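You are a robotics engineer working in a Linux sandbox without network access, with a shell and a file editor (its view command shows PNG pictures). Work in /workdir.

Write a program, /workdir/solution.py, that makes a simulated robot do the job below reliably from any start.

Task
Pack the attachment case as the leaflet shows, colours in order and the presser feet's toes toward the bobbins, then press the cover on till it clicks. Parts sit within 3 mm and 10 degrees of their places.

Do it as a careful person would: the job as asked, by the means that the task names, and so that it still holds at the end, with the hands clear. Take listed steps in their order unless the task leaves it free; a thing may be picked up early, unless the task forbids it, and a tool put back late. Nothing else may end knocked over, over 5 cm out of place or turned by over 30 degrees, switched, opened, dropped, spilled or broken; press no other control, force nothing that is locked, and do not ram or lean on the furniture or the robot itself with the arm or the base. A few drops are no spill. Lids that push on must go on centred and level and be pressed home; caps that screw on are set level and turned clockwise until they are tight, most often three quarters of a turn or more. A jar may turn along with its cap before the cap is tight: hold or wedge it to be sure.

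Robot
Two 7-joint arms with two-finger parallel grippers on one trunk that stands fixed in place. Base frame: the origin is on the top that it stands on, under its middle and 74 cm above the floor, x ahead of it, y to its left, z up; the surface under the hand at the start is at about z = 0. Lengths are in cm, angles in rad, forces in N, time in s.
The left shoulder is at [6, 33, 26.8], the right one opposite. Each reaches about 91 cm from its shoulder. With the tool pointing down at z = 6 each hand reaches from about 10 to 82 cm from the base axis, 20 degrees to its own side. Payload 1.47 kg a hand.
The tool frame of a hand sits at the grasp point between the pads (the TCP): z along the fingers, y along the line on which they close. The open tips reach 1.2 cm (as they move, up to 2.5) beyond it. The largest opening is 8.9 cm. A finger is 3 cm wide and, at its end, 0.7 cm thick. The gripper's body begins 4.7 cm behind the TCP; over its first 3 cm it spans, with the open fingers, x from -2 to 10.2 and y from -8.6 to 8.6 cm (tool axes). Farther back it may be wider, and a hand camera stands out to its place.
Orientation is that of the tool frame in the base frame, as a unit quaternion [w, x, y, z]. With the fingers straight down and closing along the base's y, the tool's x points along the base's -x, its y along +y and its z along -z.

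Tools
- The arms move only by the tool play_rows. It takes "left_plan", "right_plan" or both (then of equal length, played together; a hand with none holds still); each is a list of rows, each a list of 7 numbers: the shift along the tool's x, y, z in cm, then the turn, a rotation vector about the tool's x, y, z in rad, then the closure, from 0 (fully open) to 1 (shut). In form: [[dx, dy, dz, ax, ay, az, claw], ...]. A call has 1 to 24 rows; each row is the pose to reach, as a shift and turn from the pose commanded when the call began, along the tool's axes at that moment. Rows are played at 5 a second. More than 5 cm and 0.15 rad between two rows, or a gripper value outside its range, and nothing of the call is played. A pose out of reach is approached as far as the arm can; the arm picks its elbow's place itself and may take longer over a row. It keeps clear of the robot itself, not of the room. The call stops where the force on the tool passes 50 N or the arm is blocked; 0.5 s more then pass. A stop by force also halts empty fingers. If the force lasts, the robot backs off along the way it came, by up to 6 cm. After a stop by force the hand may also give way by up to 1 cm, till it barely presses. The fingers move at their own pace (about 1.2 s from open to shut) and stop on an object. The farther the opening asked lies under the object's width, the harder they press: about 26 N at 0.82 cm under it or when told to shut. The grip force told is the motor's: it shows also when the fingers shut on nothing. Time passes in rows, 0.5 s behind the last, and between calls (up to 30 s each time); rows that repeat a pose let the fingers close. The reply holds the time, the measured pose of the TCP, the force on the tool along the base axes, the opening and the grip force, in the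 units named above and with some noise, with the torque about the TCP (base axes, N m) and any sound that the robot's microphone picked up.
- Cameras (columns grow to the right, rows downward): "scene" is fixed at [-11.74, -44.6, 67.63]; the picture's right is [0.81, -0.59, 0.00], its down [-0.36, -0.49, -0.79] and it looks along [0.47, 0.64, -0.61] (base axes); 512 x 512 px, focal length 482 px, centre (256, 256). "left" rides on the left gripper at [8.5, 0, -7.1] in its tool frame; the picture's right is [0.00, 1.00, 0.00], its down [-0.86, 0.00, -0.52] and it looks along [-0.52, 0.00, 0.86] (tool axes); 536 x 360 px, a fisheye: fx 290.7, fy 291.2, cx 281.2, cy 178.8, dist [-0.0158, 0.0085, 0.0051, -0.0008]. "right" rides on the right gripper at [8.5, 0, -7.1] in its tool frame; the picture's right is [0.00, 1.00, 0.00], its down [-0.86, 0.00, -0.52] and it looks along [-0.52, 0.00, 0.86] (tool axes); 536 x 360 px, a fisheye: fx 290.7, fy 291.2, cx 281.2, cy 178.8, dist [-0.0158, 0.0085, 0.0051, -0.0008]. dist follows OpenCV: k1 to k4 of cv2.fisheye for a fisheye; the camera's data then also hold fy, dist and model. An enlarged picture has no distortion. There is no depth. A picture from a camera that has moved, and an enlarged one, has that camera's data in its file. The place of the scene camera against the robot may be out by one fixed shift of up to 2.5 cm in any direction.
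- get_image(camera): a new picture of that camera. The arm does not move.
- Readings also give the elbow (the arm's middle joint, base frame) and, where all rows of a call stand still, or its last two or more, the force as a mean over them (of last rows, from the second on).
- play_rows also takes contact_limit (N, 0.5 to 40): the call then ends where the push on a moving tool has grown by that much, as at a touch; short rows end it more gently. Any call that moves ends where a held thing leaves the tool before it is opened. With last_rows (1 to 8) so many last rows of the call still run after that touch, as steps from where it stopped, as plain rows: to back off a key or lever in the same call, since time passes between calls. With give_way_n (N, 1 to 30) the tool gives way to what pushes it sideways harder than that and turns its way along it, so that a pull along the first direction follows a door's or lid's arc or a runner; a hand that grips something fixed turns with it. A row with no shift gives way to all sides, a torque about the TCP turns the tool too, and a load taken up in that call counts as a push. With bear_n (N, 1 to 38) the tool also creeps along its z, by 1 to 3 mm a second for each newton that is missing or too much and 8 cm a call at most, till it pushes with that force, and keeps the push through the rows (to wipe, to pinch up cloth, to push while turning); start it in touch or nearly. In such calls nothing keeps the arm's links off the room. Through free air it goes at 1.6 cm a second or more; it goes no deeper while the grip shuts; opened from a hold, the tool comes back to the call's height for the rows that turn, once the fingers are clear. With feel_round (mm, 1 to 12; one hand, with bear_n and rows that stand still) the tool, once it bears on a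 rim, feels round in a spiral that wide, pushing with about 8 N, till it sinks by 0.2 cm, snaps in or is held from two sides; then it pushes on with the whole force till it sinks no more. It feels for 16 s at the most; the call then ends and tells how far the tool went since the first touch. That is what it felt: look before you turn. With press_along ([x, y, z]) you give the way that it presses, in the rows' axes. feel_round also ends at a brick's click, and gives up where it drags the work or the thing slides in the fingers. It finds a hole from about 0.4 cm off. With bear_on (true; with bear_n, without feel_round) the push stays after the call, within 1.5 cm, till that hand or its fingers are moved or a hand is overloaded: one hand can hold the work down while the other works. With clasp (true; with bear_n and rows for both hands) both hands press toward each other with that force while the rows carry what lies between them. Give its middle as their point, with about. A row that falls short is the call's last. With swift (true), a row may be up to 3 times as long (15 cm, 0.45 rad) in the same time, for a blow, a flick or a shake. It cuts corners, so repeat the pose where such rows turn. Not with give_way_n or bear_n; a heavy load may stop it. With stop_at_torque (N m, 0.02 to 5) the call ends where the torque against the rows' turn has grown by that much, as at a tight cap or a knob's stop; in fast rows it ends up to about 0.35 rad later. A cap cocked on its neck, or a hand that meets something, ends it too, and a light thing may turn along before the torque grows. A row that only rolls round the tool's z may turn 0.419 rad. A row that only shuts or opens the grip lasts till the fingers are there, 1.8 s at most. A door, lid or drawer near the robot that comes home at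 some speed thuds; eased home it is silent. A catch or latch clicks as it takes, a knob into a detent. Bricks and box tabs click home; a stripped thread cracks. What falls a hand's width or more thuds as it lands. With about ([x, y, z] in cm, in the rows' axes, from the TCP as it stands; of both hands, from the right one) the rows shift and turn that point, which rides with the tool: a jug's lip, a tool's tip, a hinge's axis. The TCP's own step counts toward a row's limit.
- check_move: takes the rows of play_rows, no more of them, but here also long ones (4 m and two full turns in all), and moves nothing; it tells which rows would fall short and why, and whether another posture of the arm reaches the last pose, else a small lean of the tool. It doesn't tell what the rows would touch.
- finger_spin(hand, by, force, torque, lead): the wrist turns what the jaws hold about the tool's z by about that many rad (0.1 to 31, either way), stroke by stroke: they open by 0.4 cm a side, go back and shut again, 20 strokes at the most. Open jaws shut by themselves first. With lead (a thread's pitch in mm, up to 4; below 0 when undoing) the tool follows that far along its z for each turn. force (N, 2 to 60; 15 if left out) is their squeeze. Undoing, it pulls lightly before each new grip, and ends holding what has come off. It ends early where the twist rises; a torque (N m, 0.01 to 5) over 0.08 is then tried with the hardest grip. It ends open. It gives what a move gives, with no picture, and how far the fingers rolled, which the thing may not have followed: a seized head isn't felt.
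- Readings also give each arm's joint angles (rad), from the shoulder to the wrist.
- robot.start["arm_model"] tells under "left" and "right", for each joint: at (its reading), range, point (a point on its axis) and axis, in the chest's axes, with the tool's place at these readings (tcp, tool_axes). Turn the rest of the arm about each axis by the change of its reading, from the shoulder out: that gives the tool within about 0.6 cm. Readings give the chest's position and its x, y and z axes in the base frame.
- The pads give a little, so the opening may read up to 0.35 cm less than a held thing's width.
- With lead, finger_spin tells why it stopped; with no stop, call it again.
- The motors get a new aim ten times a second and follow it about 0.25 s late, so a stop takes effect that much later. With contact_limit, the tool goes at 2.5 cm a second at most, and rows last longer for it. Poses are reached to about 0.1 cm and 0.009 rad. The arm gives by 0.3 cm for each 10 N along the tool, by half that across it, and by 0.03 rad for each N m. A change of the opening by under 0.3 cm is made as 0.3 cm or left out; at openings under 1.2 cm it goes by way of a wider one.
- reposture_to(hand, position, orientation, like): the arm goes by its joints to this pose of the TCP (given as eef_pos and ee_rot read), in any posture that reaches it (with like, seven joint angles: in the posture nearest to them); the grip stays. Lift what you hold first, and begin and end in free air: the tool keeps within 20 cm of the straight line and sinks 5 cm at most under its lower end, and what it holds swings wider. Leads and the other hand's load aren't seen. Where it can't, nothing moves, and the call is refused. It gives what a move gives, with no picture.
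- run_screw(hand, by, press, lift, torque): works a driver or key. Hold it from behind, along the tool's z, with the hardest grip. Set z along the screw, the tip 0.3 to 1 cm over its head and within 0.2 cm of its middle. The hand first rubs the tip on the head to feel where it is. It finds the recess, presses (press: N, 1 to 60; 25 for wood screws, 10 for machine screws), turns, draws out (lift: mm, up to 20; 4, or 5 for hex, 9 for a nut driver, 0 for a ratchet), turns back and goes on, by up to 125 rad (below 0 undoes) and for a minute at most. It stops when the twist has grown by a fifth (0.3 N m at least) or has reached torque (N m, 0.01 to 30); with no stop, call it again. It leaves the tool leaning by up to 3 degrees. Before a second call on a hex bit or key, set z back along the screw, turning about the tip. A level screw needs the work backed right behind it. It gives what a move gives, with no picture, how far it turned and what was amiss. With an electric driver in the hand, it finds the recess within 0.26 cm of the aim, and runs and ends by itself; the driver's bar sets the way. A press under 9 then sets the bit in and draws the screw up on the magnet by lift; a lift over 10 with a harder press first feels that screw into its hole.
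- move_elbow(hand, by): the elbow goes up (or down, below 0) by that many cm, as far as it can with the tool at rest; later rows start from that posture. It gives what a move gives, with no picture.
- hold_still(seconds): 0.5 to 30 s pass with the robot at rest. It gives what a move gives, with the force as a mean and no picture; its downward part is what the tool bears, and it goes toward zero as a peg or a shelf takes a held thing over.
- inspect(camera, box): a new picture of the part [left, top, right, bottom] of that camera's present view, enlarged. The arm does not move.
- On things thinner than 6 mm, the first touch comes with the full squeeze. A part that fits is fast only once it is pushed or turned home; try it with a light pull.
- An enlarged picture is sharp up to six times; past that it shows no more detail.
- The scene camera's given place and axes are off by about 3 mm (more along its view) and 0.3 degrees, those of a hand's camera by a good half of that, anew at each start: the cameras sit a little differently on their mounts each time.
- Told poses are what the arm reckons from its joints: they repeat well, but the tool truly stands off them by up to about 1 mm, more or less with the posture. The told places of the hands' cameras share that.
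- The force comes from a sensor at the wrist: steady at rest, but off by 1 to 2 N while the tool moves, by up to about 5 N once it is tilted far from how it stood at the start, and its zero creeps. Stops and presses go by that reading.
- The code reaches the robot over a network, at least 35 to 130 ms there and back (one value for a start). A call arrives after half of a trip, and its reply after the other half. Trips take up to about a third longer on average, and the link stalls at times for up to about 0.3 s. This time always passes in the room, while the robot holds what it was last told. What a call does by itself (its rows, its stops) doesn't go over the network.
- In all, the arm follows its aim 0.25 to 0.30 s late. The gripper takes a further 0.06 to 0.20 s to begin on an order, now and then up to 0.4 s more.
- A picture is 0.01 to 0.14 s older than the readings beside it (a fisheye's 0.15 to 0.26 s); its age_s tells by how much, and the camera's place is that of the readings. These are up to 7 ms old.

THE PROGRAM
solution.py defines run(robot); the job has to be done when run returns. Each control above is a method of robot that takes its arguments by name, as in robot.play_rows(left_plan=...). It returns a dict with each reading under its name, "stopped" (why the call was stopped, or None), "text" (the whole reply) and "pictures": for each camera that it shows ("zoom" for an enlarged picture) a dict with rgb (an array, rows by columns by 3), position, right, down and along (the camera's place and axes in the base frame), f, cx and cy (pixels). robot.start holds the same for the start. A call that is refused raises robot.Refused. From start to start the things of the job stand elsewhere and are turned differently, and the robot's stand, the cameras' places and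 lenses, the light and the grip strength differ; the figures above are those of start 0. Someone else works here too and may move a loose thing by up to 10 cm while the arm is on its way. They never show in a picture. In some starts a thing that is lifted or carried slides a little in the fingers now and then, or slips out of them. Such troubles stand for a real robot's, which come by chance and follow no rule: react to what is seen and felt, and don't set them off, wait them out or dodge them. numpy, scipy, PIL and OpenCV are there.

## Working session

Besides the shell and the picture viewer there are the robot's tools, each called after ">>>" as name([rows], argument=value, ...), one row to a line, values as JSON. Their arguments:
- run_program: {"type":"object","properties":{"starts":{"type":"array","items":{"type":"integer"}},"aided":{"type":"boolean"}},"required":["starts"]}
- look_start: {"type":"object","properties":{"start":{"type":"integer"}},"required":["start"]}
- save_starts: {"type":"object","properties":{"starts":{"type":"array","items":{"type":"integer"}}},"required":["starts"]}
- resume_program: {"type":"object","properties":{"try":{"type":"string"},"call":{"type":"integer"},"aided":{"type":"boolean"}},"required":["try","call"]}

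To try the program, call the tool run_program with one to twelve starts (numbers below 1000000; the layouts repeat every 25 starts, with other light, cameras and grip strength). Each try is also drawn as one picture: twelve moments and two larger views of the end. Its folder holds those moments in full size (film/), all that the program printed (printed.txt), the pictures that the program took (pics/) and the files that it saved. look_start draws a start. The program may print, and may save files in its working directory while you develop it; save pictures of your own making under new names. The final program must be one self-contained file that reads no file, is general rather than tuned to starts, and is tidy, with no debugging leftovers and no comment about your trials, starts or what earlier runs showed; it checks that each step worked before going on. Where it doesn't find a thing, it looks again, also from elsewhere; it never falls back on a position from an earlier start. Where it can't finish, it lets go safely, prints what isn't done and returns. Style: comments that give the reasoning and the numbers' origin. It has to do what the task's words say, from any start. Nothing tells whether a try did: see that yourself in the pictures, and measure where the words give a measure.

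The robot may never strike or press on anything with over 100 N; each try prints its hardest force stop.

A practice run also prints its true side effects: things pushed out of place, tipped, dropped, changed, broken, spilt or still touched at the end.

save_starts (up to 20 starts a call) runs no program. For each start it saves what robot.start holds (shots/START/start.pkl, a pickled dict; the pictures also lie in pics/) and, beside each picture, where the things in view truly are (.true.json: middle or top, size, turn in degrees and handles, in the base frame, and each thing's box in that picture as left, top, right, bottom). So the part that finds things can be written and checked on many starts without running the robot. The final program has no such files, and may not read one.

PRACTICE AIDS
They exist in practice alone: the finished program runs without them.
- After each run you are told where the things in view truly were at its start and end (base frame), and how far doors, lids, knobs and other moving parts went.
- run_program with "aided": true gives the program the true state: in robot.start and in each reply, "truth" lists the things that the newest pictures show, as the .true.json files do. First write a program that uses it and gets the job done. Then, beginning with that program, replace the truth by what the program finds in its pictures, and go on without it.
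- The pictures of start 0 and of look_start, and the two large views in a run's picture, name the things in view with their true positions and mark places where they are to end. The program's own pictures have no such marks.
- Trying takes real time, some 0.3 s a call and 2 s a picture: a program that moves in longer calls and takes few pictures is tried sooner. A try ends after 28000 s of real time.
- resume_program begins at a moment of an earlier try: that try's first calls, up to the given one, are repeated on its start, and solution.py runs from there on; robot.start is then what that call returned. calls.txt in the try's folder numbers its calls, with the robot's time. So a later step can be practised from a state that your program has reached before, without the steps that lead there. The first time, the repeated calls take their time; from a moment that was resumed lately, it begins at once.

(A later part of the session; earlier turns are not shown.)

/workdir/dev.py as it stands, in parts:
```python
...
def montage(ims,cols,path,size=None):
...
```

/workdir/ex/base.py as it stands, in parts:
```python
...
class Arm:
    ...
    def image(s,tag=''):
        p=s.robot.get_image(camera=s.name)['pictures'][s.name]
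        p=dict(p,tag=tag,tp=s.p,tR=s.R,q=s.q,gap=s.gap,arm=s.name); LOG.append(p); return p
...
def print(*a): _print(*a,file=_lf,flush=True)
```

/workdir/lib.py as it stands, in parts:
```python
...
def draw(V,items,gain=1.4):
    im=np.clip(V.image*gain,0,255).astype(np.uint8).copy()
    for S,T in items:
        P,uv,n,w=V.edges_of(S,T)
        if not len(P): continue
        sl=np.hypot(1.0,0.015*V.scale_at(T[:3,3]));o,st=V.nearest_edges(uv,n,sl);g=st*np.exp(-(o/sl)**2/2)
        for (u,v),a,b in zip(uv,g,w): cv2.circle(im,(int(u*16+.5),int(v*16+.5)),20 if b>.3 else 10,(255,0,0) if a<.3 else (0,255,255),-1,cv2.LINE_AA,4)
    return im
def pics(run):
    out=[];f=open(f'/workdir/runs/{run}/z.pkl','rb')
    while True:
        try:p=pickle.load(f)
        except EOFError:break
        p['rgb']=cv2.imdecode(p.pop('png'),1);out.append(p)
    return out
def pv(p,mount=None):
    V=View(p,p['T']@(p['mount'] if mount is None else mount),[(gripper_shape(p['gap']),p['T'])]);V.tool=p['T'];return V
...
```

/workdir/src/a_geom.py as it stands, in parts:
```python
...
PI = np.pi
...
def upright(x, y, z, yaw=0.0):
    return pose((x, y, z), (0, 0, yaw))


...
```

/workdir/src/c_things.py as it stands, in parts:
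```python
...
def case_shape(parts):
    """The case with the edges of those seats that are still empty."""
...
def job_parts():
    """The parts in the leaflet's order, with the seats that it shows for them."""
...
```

View /workdir/runs/020_start21/film.png

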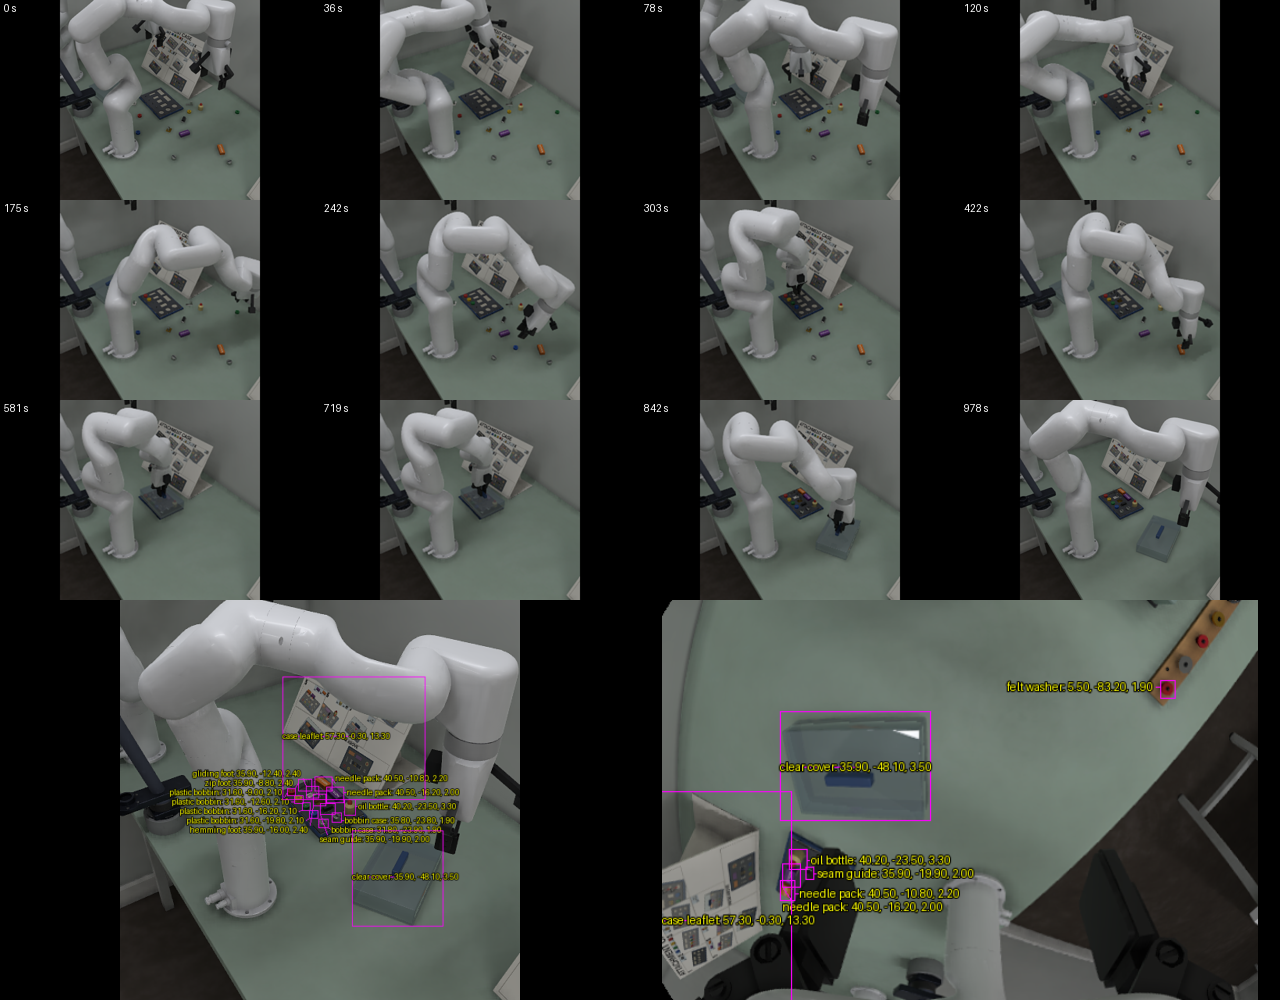

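```bash
cd /workdir && cat lib.py dev.py; cat t_seat.py | head -40
```

```text
import os
os.environ["OMP_NUM_THREADS"]=os.environ["OPENBLAS_NUM_THREADS"]="1"
import glob
for f in sorted(glob.glob('/workdir/src/[a-y]_*.py')): exec(compile(open(f).read(),f,'exec'))
from dev import load,truth,montage,pickle,json
_a=0.5428
M0=pose((8.5,0,-7.1));M0[:3,:3]=np.array([[0,1,0],[-np.cos(_a),0,-np.sin(_a)],[-np.sin(_a),0,np.cos(_a)]]).T
def mkview(p,fix=np.eye(4)):
    T=pose(p['tp']);T[:3,:3]=p['tR']
    V=View(p,T@M0@fix,[(gripper_shape(p.get('gap',8.9)),T)]);V.tool=T
    return V
def draw(V,items,gain=1.4):
    im=np.clip(V.image*gain,0,255).astype(np.uint8).copy()
    for S,T in items:
        P,uv,n,w=V.edges_of(S,T)
        if not len(P): continue
        sl=np.hypot(1.0,0.015*V.scale_at(T[:3,3]));o,st=V.nearest_edges(uv,n,sl);g=st*np.exp(-(o/sl)**2/2)
        for (u,v),a,b in zip(uv,g,w): cv2.circle(im,(int(u*16+.5),int(v*16+.5)),20 if b>.3 else 10,(255,0,0) if a<.3 else (0,255,255),-1,cv2.LINE_AA,4)
    return im
def pics(run):
    out=[];f=open(f'/workdir/runs/{run}/z.pkl','rb')
    while True:
        try:p=pickle.load(f)
        except EOFError:break
        p['rgb']=cv2.imdecode(p.pop('png'),1);out.append(p)
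    return out
def pv(p,mount=None):
    V=View(p,p['T']@(p['mount'] if mount is None else mount),[(gripper_shape(p['gap']),p['T'])]);V.tool=p['T'];return V
def log(*a):pass
def tag(*a):pass
np.set_printoptions(suppress=True,linewidth=200,precision=3)
class FakeRobot:
    def __init__(s,n): s.start=load(n)
_ST={'arms':[]}
import pickle,json,numpy as np,cv2
def load(s): return pickle.load(open(f'/workdir/shots/{s}/start.pkl','rb'))
def truth(s):
    T={}
    for c in ['scene','left','right']:
        for t in json.load(open(f'/workdir/shots/{s}/pics/000_{c}.true.json'))['things']:
            T[(t['name'],tuple(t['centre']))]=t
    return list(T.values())
def project(p,X):
    X=np.asarray(X,float)
    d=X-np.asarray(p['position'])
    x=d@np.asarray(p['right']);y=d@np.asarray(p['down']);z=d@np.asarray(p['along'])
    if p.get('model')=='fisheye':
        r=np.hypot(x,y)+1e-12; th=np.arctan2(r,z); k=p['dist']; t2=th*th
        td=th*(1+t2*(k[0]+t2*(k[1]+t2*(k[2]+t2*k[3]))))
        return np.stack([p['cx']+p['f']*td*x/r,p['cy']+p['fy']*td*y/r],-1)
    return np.stack([p['cx']+p['f']*x/z,p['cy']+p.get('fy',p['f'])*y/z],-1)
def sample(p,X):
    uv=project(p,X).astype(np.float32)
    return cv2.remap(p['rgb'],uv[...,0],uv[...,1],cv2.INTER_CUBIC)
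def readpic(path):
    p=json.load(open(path.replace('.png','.json')))
    p={k:(np.array(v) if isinstance(v,list) else v) for k,v in p.items()}
    p['rgb']=cv2.imread(path)[...,::-1].copy()
    return p
def montage(ims,cols,path,size=None):
    if size: ims=[cv2.resize(i,size,interpolation=cv2.INTER_AREA) for i in ims]
    h=max(i.shape[0] for i in ims);w=max(i.shape[1] for i in ims)
    rows=(len(ims)+cols-1)//cols
    m=np.zeros((rows*h,cols*w,3),np.uint8)
    for k,i in enumerate(ims):
        if i.ndim==2: i=np.dstack([i]*3)
        m[k//cols*h:k//cols*h+i.shape[0],k%cols*w:k%cols*w+i.shape[1]]=i
    cv2.imwrite(path,m[...,::-1])
# in_seat on stored review/after pictures, with the expected seat shifted to imitate parts that are out of their seats
from lib import *
import lib
L=[]; lib.log=lambda *a:L.append(a)
class S(Scout):
    def __init__(s):
        s.parts, s.cover = job_parts(), job_cover(); s.case = job_case(s.parts)
for run,ids,C in(('017_start1',(97,98),(36.02,23.49)),):
    P=pics(run)
    for i in ids:
        sc=S(); V=pv(P[i]); V.n=i
        for p in sc.parts: p.packed=True
        _,T=refine(case_shape(sc.parts),upright(*C,0,-PI/2),V,1.2,0.06); sc.case.T=T
        for p in sc.parts: p.T=T@p.seat
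        for name,D in (('true',np.eye(4)),('x.2',pose((0.2,0,0))),('y.3',pose((0,0.3,0))),('z.35',pose((0,0,-0.35))),('tilt',pose((0.15,0,-0.17),(0,0.15,0))),('yaw.2',pose(turn=(0,0,0.2)))):
            out=[]
            for p in sc.parts:
                seat=p.seat; p.seat=seat@D
                ok=sc.in_seat(p,[sc.screened(V,p,p.place)]); p.seat=seat; p.T=T@seat
                out.append(('Y' if ok else 'n')+L[-1][3].replace('0.','').replace(' ','/'))
            print(i,name.ljust(6),*out)
```

```bash
cd /workdir && cat sim.py
```

```text
"""Kinematic stand-in for the robot, with true poses for perception: checks the planner on all layouts."""
from lib import *
import lib, sys, time, traceback
LOG=[]
def _log(*a): LOG.append(' '.join(str(x) for x in a))
lib.log=_log; lib.keep=lambda *a:None
class Ref(Exception): pass
class Dummy: n=0; screens=[]
class Sim:
    Refused=Ref
    def __init__(s,n,rng,slip):
        s.start=load(n); s.rng=rng; s.slip=slip; s.t=0; s.hits=[]; s.drops=0
        tr=truth(n); s.parts=job_parts(); s.cover=job_cover(); s.case=job_case(s.parts)
        P=lambda t: upright(*t['centre'][:2],0,np.radians(t['yaw']))
        by=lambda k:[t for t in tr if t['name'].endswith(k)]
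        s.case.T=P(by('attachment case')[0]) if by('attachment case') else upright(26,{6:8.5,12:13.5}[n%25],0,-PI/2)
        c=s.case.T[:3,3]
        s.cover.T=P(by('cover')[0]) if by('cover') else upright(c[0]-8,c[1]+31,0,-1.5)
        pools={k:[t for t in by(k) if norm(np.array(t['centre'])-c)<70] for k in('plastic bobbin','bobbin case','pack','zip foot','gliding foot','hemming foot','oil bottle','seam guide')}
        for p in s.parts:
            k='plastic bobbin' if p.on_peg else 'pack' if p.lettered else p.name
            p.T=P(pools[k].pop(0)) if pools[k] else None
        for p in s.parts:
            while p.T is None:
                T=upright(c[0]+rng.uniform(-5,10),c[1]+rng.uniform(-45,-20),0,rng.uniform(-3,3))
                if all(q.T is None or norm((q.T-T)[:3,3])>6 for q in s.parts): p.T=T
        lf=by('case leaflet'); s.leaf=P(lf[0])@pose((0,-9.75,0)) if lf else upright(c[0]+16,c[1],0,-PI/2)
        s.low,s.high=np.array([-np.inf,c[1]-98]),c[:2]+(36,62.5)
        s.things=[s.case,s.cover,*s.parts]
        s.arms={k:Arm(s,k) for k in('left','right')}; s.held=None
        for a in s.arms.values(): a.limits=np.array(s.start['arm_model'][a.name]['range']).T+np.array([[-1],[1]])*OFF_STOPS*0.9; a.T=a.chain(a.joints)[0]
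        s.stand=stand_shape(); s.leafb=leaflet_body(); s.maxj3=0
    def reply(s,stopped=None,heard=None):
        r=dict(stopped=stopped,heard=heard,time=s.t,text='every row is in reach')
        for k,a in s.arms.items():
            q=Rotation.from_matrix(a.T[:3,:3]).as_quat()
            r.update({k+'_eef_pos':a.T[:3,3],k+'_ee_rot':q[[3,0,1,2]],k+'_joint angles':a.joints,k+'_finger_gap':a.gap,k+'_contact_force':np.zeros(3)})
        return r
    def floor(s,p):
        l=apply(inverse(s.case.T),p.place)
        if not within(l[0],l[1],21,14.6): return 0
        return p.seat[2,3] if norm(l[:2]-p.seat[:2,3])<0.2 and lean_of(p.T)<0.1 else FOAM_TOP
    def settle(s,p,tumble=False):
        m=p.place
        for k in range(200):
            if tumble and p is not s.cover:
                st=stances(p,False); S=upright(0,0,0,s.rng.uniform(-PI,PI))@st[s.rng.integers(min(len(st),6))]; at=m+s.rng.normal(0,2.5,3)
            else:
                at=m; d=-p.T[2,:3]; lim=0.7 if not p.on_peg else 1.1
                if p.on_peg and d[2]>0: p.T=turned(p.T,m,PI*p.T[:3,0]); d=-p.T[2,:3]
                e=ConvexHull(p.body.hull).equations[:,:3]; best=-EZ if lean_of(p.T)<lim else e[(e@d).argmax()]
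                w=p.T[:3,:3]@best; S=turned(p.T,m,unit(np.cross(w,-EZ)+1e-9)*np.arccos(np.clip(-w[2],-1,1)))
                if tumble: at=m+s.rng.normal(0,0.3*k,3)
            p.T=shifted(S,at-apply(S,p.middle)); p.T=shifted(p.T,(s.floor(p)-p.body.lowest(p.T))*EZ)
            pts=apply(p.T,p.body.skin(0.3))
            if not tumble or (p.place[0]>5 and all(b.distance(apply(inverse(T),pts)).min()>-0.02 for b,T in [(q.body,q.T) for q in s.things if q is not p]+[(s.leafb,s.leaf),(s.stand,np.eye(4))])): break
        if tumble: _log('SIMDROP',p.name,p.place,'lean %.2f'%lean_of(p.T),'floor',s.floor(p))
    def play_rows(s,contact_limit=None,**pl):
        (k,rows),=pl.items(); a=s.arms[k[:-5]]; T0=a.T; assert len(rows)<=24; last=np.eye(4)
        for r in rows:
            st=pose(r[:3],r[3:6]); assert norm((st-last)[:3,3])<=5 and norm(turn_of(inverse(last)@st))<=0.15; last=st
            T=T0@st; q=a.solve(a.joints,T,12); s.t+=0.2
            if q is None: s.hits.append('IK '+a.name); _log('IKFAIL',a.joints,(T-a.T)[:3,3]); return s.reply()
            a.joints=q; a.T=T; want=OPEN*(1-r[6]); s.maxj3=max(s.maxj3,abs(q[2]))
            if s.held and s.held[0] is a:
                _,p,rel=s.held; p.T=T@rel
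                if want>a.gap: s.held=None; s.settle(p)
                elif contact_limit and min(p.body.lowest(p.T)-s.floor(p),gripper_shape(a.gap).lowest(T))<=0.02: return s.reply('as was asked','snap' if contact_limit>10 else None)
                elif not contact_limit and p.body.lowest(p.T)>1.9 and s.rng.random()<s.slip/25 and s.drops<4:
                    s.held=None; s.drops+=1; s.settle(p,True); a.gap=want; return s.reply('the held thing left the tool')
            if not(s.held and s.held[0] is a):
                for p in s.things[1:]:
                    if want<a.gap and norm(p.place-T[:3,3])<5:
                        l=apply(inverse(T@pose((0,0,tip_reach(want+0.8))))@p.T,p.body.skin(0.15)); l=l[(abs(l[:,0])<1.5)&(l[:,2]<0)&(abs(l[:,1])<a.gap/2)]
                        if len(l) and np.ptp(l[:,1])>want: s.held=(a,p,inverse(T)@p.T); want=np.ptp(l[:,1])-0.1; break
                a.gap=want
            pts=apply(T,hand_points(round(a.gap,1),1.0)); mine=s.held[1] if s.held else None
            if pts[:,2].min()<-0.25: s.hits.append('table')
            for name,b,B in [(q.name,q.body,q.T) for q in s.things if q is not mine]+[('leaflet',s.leafb,s.leaf),('stand',s.stand,np.eye(4))]:
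                l=apply(inverse(B),pts); lo,hi=b.bounds; l=l[((l>lo)&(l<hi)).all(1)]
                if len(l) and b.distance(l).min()<-0.1: s.hits.append(name); _log('HIT',name)
        return s.reply()
    def check_move(s,**pl): return s.reply()
    def move_elbow(s,hand,by):
        a=s.arms[hand]; q=a.posture(a.T)
        if q is not None: a.joints=q
        return s.reply()
def patch(sim):
    true=lambda sc,t: sim.things[sc.room.things.index(t)]
    Arm.zoom=lambda *a: Dummy()
    Scout.screened=lambda s,v,*a:v
    def begin(job):
        sc=job.scout
        for a in job.arms: a.read(sim.reply()); a.go(shifted(a.T,(HIGH-a.T[2,3])*EZ),4.5)
        for t in sc.room.things: t.T,t.merit=true(sc,t).T,1.0
        r=sc.room; r.low,r.high,r.leaflet=sim.low,sim.high,[(leaflet_body(),sim.leaf)]; r.bare[:]=True; sc.untouched=False
    Job.begin=begin
    def take_in(sc,arm,zoomed):
        V=View(sim.start['pictures'][arm.name],arm.T@MOUNT,[(gripper_shape(arm.gap),arm.T),(sim.leafb,sim.leaf)])
        for t in sc.missing():
            if V.sees(true(sc,t).place[None])[0]: t.T,t.merit=true(sc,t).T,(0.5 if t in sc.parts else 1)
    Scout.take_in=take_in; Room.mark_clutter=lambda s:None
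    def seated(sc,part,T): return norm(apply(T, part.shape.hull) - apply(sc.seat_for(part, T), part.shape.hull)).max() < 0.2
    Scout.seated=seated
    def in_seat(sc,p,v,least=0):
        p.packed=bool(sc.seated(p,true(sc,p).T)); return p.packed
    Scout.in_seat=in_seat
    def study(sc,p):
        n=len(list(islice(sc.visit(sc.around(p.place,21)),2))); _log('study views',n)
        if n<2: sim.hits.append('views%d'%n)
        p.T,p.merit=true(sc,p).T,1.0; in_seat(sc,p,0)
    Scout.study=study
    Scout.see_again=lambda sc,arm,p:(p.aligned(true(sc,p).T,p.T) if p.standing else true(sc,p).T) if norm(true(sc,p).place-p.place)<1.5 else None
    Scout.fit_case=lambda *a:True
    def cal(sc,arm):
        n=0;way=-np.sign(arm.twist(arm.T))
        for tw,ti,d in ((-2.2,0.5,26),(-1.1,0.1,22),(0,0.5,20),(1.1,0.1,28),(2.2,0.4,23)):
            n+=any(sc.room.posture(arm,T) is not None and sc.room.travel(arm,T) for T in (arm.aimed(sc.case.place,way*tw,t,d) for t in (ti,-0.15,0.9)))
        arm.calibrated=True
        if n<4: sim.hits.append('cal%d'%n)
    Scout.calibrate=cal
    Job.look_at_seat=lambda job,plan: inverse(plan.grip.tool)
def trial(n,seed,slip):
    LOG.clear(); sim=Sim(n,np.random.default_rng(seed),slip); patch(sim); t=time.process_time()
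    lib.print=_log
    job=Job(sim); lib._ST['arms']=[]
    try: job.begin(); job.work(); job.finish()
    except BaseException: _log(traceback.format_exc()); print(traceback.format_exc()[-600:])
    bad=[t.name for t,u in zip(job.room.things[1:],sim.things[1:]) if not(t.packed and job.scout.seated(t,u.T))]
    open('v/sim_%d_%d.txt'%(n,seed),'w').write('\n'.join(LOG))
    opts=[l for l in LOG if l.startswith('option')]
    print(n,seed,'BAD '+str(bad) if bad else 'ok','t %d cpu %d'%(sim.t,time.process_time()-t),'steps',sum(t.steps for t in job.room.things),'max',max(t.steps for t in job.room.things),'drops',sim.drops,'puts',sum(l.startswith('set down') for l in LOG),'failopt',sum(l.endswith('None') for l in opts),'parks',sum(l.startswith('parked') for l in LOG),'j3 %.1f'%sim.maxj3,'top',max(float(l.split()[-1]) for l in LOG if l.startswith('carry')),'mis',sum(l.startswith('MISHAP') for l in LOG),set(sim.hits) or '',flush=True)
if __name__=='__main__':
    slip=float(sys.argv[1]); seed=int(sys.argv[2])
    for n in sys.argv[3:]: trial(int(n),seed,slip)
```

```bash
cd /workdir && cat > tmp.py <<'E'
from lib import *
P=pics('020_start21')
parts=job_parts()
for p in parts:p.packed=True
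S=case_shape(parts)
ims=[]
for i in (98,110):
    V=pv(P[i]); print(V.image.shape)
    T=upright(36.04,-16.51,0.05,-PI/2+0.003)
    ims+= [np.clip(V.image*1.8,0,255).astype(np.uint8), draw(V,[(S,T)],1.8)]
montage(ims,2,'v/a.png')
E
python tmp.py
```

```text
(536, 536, 3)
(536, 536, 3)
```

View /workdir/v/a.png

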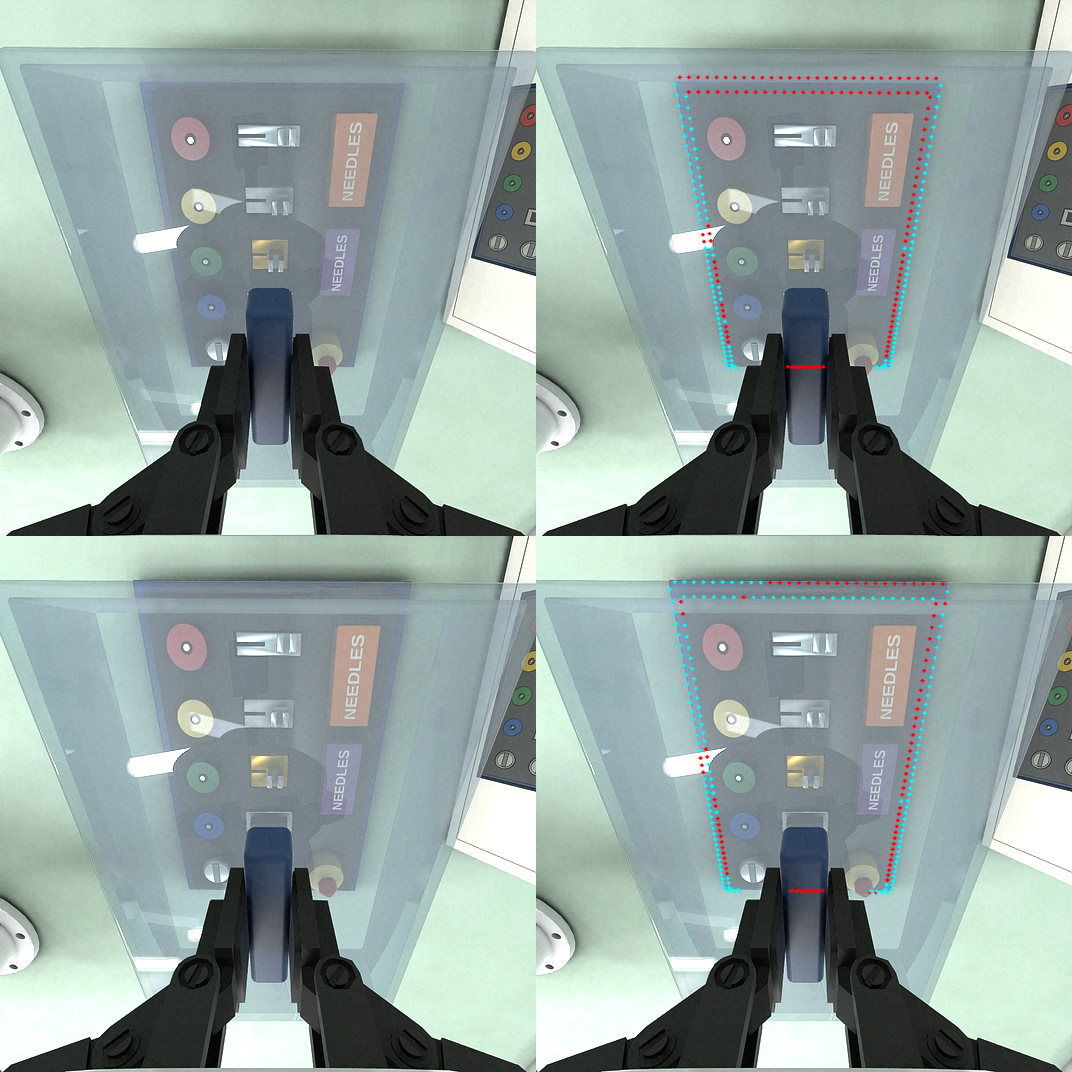

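```bash
cd /workdir && for r in runs/017_* runs/020_start0 runs/020_start4; do echo $r; awk '/== cover/{f=1} f' $r/log.txt | grep -v "in seat" | cut -c1-170 | head -24; done; grep -h "probe" runs/020_*/log.txt | grep -v cover | awk '{for(i=1;i<=NF;i++) if($i=="short") s=$(i+1); n++; if (s>0.17) {m++; print}} END{print n,m}'
```

```text
runs/017_start1
 578.5 == cover [26.18 51.31  3.52]
 580.8 elbow right [ 0.675  0.635  0.503  1.58  -0.344  1.021  1.276] [0.798 0.602 0.34 ]
 585.0 elbow right [ 0.646  0.696  0.604  1.477 -0.414  1.03  -0.143] [0.723 0.665 0.492]
 586.7 case fit 97 0.74 [36.029 23.489  0.017] [ 0.002  0.006 -0.002]
 588.2 elbow right [ 0.651  0.749  0.621  1.374 -0.37   1.089 -0.794] [0.719 0.719 0.518]
 592.2 case fit 98 0.72 [36.004 23.494  0.033] [ 0.004 -0.007 -0.001]
 597.6 elbow right [ 0.632  0.606  0.529  1.592 -0.255  0.972 -0.853] [0.826 0.559 0.281]
 601.7 study seam guide 2 0.74 at [35.856 20.036  1.071] lean 3.14 lowest 0.27
 601.7 == cover [26.18 51.31  3.52]
 601.7 no route right [37.  20.2 13.1] [ 22.2 -58.2  14. ] [ 1.168  0.545 -0.122  1.597 -0.024  0.948  1.021]
 614.3 elbow right [ 0.585 -0.646 -0.607  2.241 -0.368  1.449  0.55 ] [ 0.311 -0.559 -0.421]
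 617.2 elbow right [ 0.227 -0.401 -0.623  1.993 -0.229  1.478  0.243] [-0.009 -0.353 -0.443]
 619.0 elbow right [-0.019 -0.3   -0.483  1.93  -0.143  1.478  0.126] [-0.019 -0.3   -0.482]
 619.0 parked right -0.6 40 36.0
 620.0 elbow left [-0.456 -0.298 -0.449  1.93  -0.131  1.478  0.124] [-0.457 -0.298 -0.449]
 620.0 option left cover cost 2.9 w 1.60 1.4 lean 0.00 put 0.00 twists 0.42 1.88 goal [36.  23.5  1. ] 12
 624.1 elbow left [-0.492 -0.571 -0.267  2.861 -0.194  0.845  0.562] [-0.492 -0.571 -0.269]
 624.1 cover fit 0.78 [26.201 51.456 -0.161] [-0.008 -0.004  1.156]
 629.6 gripped 1.59 [0.045 0.003 0.073] [0.2 0.5 0.1]
 629.6 rollout failed ('ik', 6, 16, array([-0.42, -0.92, -0.09,  3.1 , -0.08,  0.96,  0.86]))
 629.6 carry 17 top 7.5
 633.9 case fit 102 0.43 [36.069 23.517  0.038] [ 0.     0.001 -0.   ]
 633.9 held fit 102 0.68 [ 0.037 -0.013 -0.001] [0.003 0.004 0.   ]
 640.0 probe cover short 0.26 side [0.032 0.015] [ 0.3  0.  -1.1]
runs/017_start2
 580.4 == cover [32.22 61.03  3.46]
 584.1 case fit 114 0.68 [35.981 23.521  0.02 ] [ 0.002 -0.006 -0.002]
 584.1 == cover [32.22 61.03  3.46]
 584.1 option left cover cost 0.7 w 1.60 1.4 lean 0.01 put 0.00 twists 2.21 1.88 goal [36.  23.5  1. ] 19
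 589.7 cover fit 0.82 [31.924 61.449 -0.064] [-0.002 -0.     3.035]
 595.5 gripped 1.61 [ 0.021 -0.04  -0.049] [-0.1  0.4 -0.2]
 595.5 carry 20 top 7.2
 601.1 case fit 116 0.49 [35.94  23.314  0.071] [0.006 0.004 0.   ]
 601.1 held fit 116 0.81 [-0.057 -0.022 -0.013] [-0.004  0.002 -0.001]
 607.5 probe cover short 0.06 side [0.024 0.146] [0.3 1.5 0. ]
 611.5 left STOP stopped in row 16 (left hand): the force on the tool changed by as much as was asked; the commanded pose now lies on the row's line, as far along as the 
 611.5 press 30 [35.97 23.5   8.6 ] [-0.4  3.4  1.3] snap stopped in row 16 (left hand): the force on the tool changed by as much as was asked; the commanded pose now lie
 615.3 elbow left [-0.012 -0.375  0.337  2.728  0.169  0.787  1.749] [-0.012 -0.375  0.337]
 622.5 elbow left [-0.244 -0.339 -0.62   1.936 -0.195  1.484  0.187] [-0.7   -0.274 -0.253]
 622.5 parked left 1.0 40 36.0
runs/020_start0
 560.0 == cover [37.78 55.16  3.88]
 562.5 elbow right 0.82 0.37 [ 0.653  0.649  0.517  1.566 -0.386  1.014 -1.864] [0.775 0.614 0.356]
 565.3 case fit 116 0.75 [36.055 23.57  -0.004] [-0.001  0.005  0.008]
 565.3 == cover [37.78 55.16  3.88]
 576.6 elbow right 1.63 0.84 [ 0.26  -1.066 -0.246  2.599 -0.211  1.59   0.295] [ 0.147 -1.042 -0.18 ]
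 579.4 elbow right 2.16 0.19 [-0.096 -0.984 -0.323  2.552 -0.271  1.553  0.347] [-0.456 -0.925 -0.101]
 583.0 parked right -1.0 30 14
 583.0 option left cover cost 2.8 w 1.60 1.4 lean 0.00 put 0.00 twists 0.89 1.88 goal [36.1 23.6  1. ] 12
 586.5 cover fit 0.77 [37.64  55.58  -0.155] [-0.005 -0.002  1.504]
 592.1 gripped 1.61 [ 0.013 -0.033 -0.05 ] [-0.8 -0.5 -0.3]
 592.1 carry 19 top 7.2
 596.9 case fit 118 0.43 [35.998 23.602 -0.027] [-0.004 -0.     0.007]
 596.9 held fit 118 0.67 [-0.03  -0.027  0.002] [ 0.005  0.002 -0.001]
 602.4 probe cover short 0.05 side [ 0.04  -0.057] [-2.1 -2.8 -0.7]
 605.6 left STOP stopped in row 13 (left hand): the force on the tool changed by as much as was asked; the commanded pose now lies on the row's line, as far along as the 
 605.6 press 30 [35.98 23.56  8.81] [-3.8 -3.1 -0.9] snap stopped in row 13 (left hand): the force on the tool changed by as much as was asked; the commanded pose now lie
 614.7 parked left 1.0 40 36.0
runs/020_start4
 419.3 == cover [30.48 47.11  3.63]
 425.2 elbow right 1.27 0.08 [ 0.475  0.517  0.759  1.81  -0.414  0.934  0.03 ] [0.927 0.405 0.227]
 427.2 case fit 89 0.77 [30.844 18.599  0.027] [ 0.002  0.005 -0.003]
 427.2 == cover [30.48 47.11  3.63]
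 437.1 elbow right 1.27 0.74 [-0.148 -0.752 -0.34   2.375 -0.234  1.494  0.269] [-0.257 -0.73  -0.265]
 439.3 parked right -1.0 40 36.0
 443.9 elbow left 1.81 0.00 [-0.426 -0.965  0.326  2.7    0.003  1.297  1.26 ] [ 0.028 -0.902 -0.009]
 446.7 case fit 90 0.89 [31.142 18.471 -0.039] [-0.001 -0.    -0.001]
 449.6 case fit 91 0.67 [30.978 18.35   0.055] [ 0.003 -0.014 -0.002]
 452.5 case fit 92 0.83 [30.903 18.461 -0.023] [ 0.001 -0.002  0.003]
 455.4 case fit 93 0.84 [30.906 18.591 -0.043] [-0.001  0.001  0.003]
 458.3 case fit 94 0.91 [30.974 18.631 -0.065] [-0.002  0.001  0.004]
 458.3 mount 5 [-0.108 -0.082 -0.07  -0.001 -0.     0.001 31.007 18.506  0.012 -1.57 ] [0.446 1.021 1.521 2.129 0.575 0.972]
 459.7 elbow left 0.86 0.36 [ 1.154 -0.323 -0.84   2.524  0.049  1.127 -2.374] [ 0.934 -0.264 -0.628]
 459.7 option left cover cost 2.7 w 1.60 1.4 lean 0.00 put 0.00 twists 0.22 -1.05 goal [30.8 18.6  1. ] 27
 462.9 elbow left 1.32 0.56 [ 0.576 -0.581 -0.532  2.8    0.024  0.934 -1.84 ] [ 0.415 -0.538 -0.363]
 468.4 cover fit 0.88 [30.437 47.396 -0.146] [-0.006  0.005  0.738]
 473.8 gripped 1.59 [-0.054 -0.014 -0.001] [0.3 0.1 0.3]
 473.8 carry 22 top 7.3
 479.8 case fit 96 0.49 [31.043 18.482  0.038] [0.001 0.001 0.   ]
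 479.8 held fit 96 0.72 [ 0.07  -0.021 -0.008] [ 0.003  0.003 -0.   ]
 485.4 probe cover short -0.05 side [ 0.036 -0.044] [-0.3 -0.4  0.4]
 488.9 left STOP stopped in row 15 (left hand): the force on the tool changed by as much as was asked; the commanded pose now lies on the row's line, as far along as the 
 488.9 press 30 [31.01 18.5   8.62] [-0.7  0.   0.6] snap stopped in row 15 (left hand): the force on the tool changed by as much as was asked; the commanded pose now lie
 103.0 probe red bobbin short 0.80 side [0.022 0.059] [ 0.2 -0.3  0.2]
 108.6 probe red bobbin short 0.52 side [-0.008 -0.013] [-0.5 -0.1  0.2]
  97.7 probe red bobbin short 0.70 side [0.008 0.01 ] [-0.6 -0.6  0.1]
 103.2 probe red bobbin short 0.72 side [0.04  0.048] [-0.5 -0.2  0.1]
 108.4 probe red bobbin short 0.73 side [ 0.044 -0.029] [ 0.  -0.3  0.4]
 371.4 probe hemming foot short 0.27 side [0.084 0.011] [-0.1 -0.4  0.1]
1933.5 probe purple needle pack short 0.29 side [0.005 0.042] [-0.3  0.4  0.2]
 157.2 probe yellow bobbin short 0.70 side [ 0.047 -0.002] [-0.2  0.2  0. ]
 307.8 probe gliding foot short 0.29 side [ 0.018 -0.01 ] [0.1 0.3 0.1]
 192.4 probe zip foot short 0.28 side [ 0.033 -0.02 ] [-0.3  0.4  0.8]
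 259.1 probe bobbin case short 0.34 side [0.007 0.018] [-0.1  0.   0.6]
 263.7 probe bobbin case short 0.44 side [0.008 0.023] [-0.6 -0.2  0.6]
 287.8 probe bobbin case short 0.29 side [-0.006  0.074] [0.2 0.1 0.3]
63 13
```

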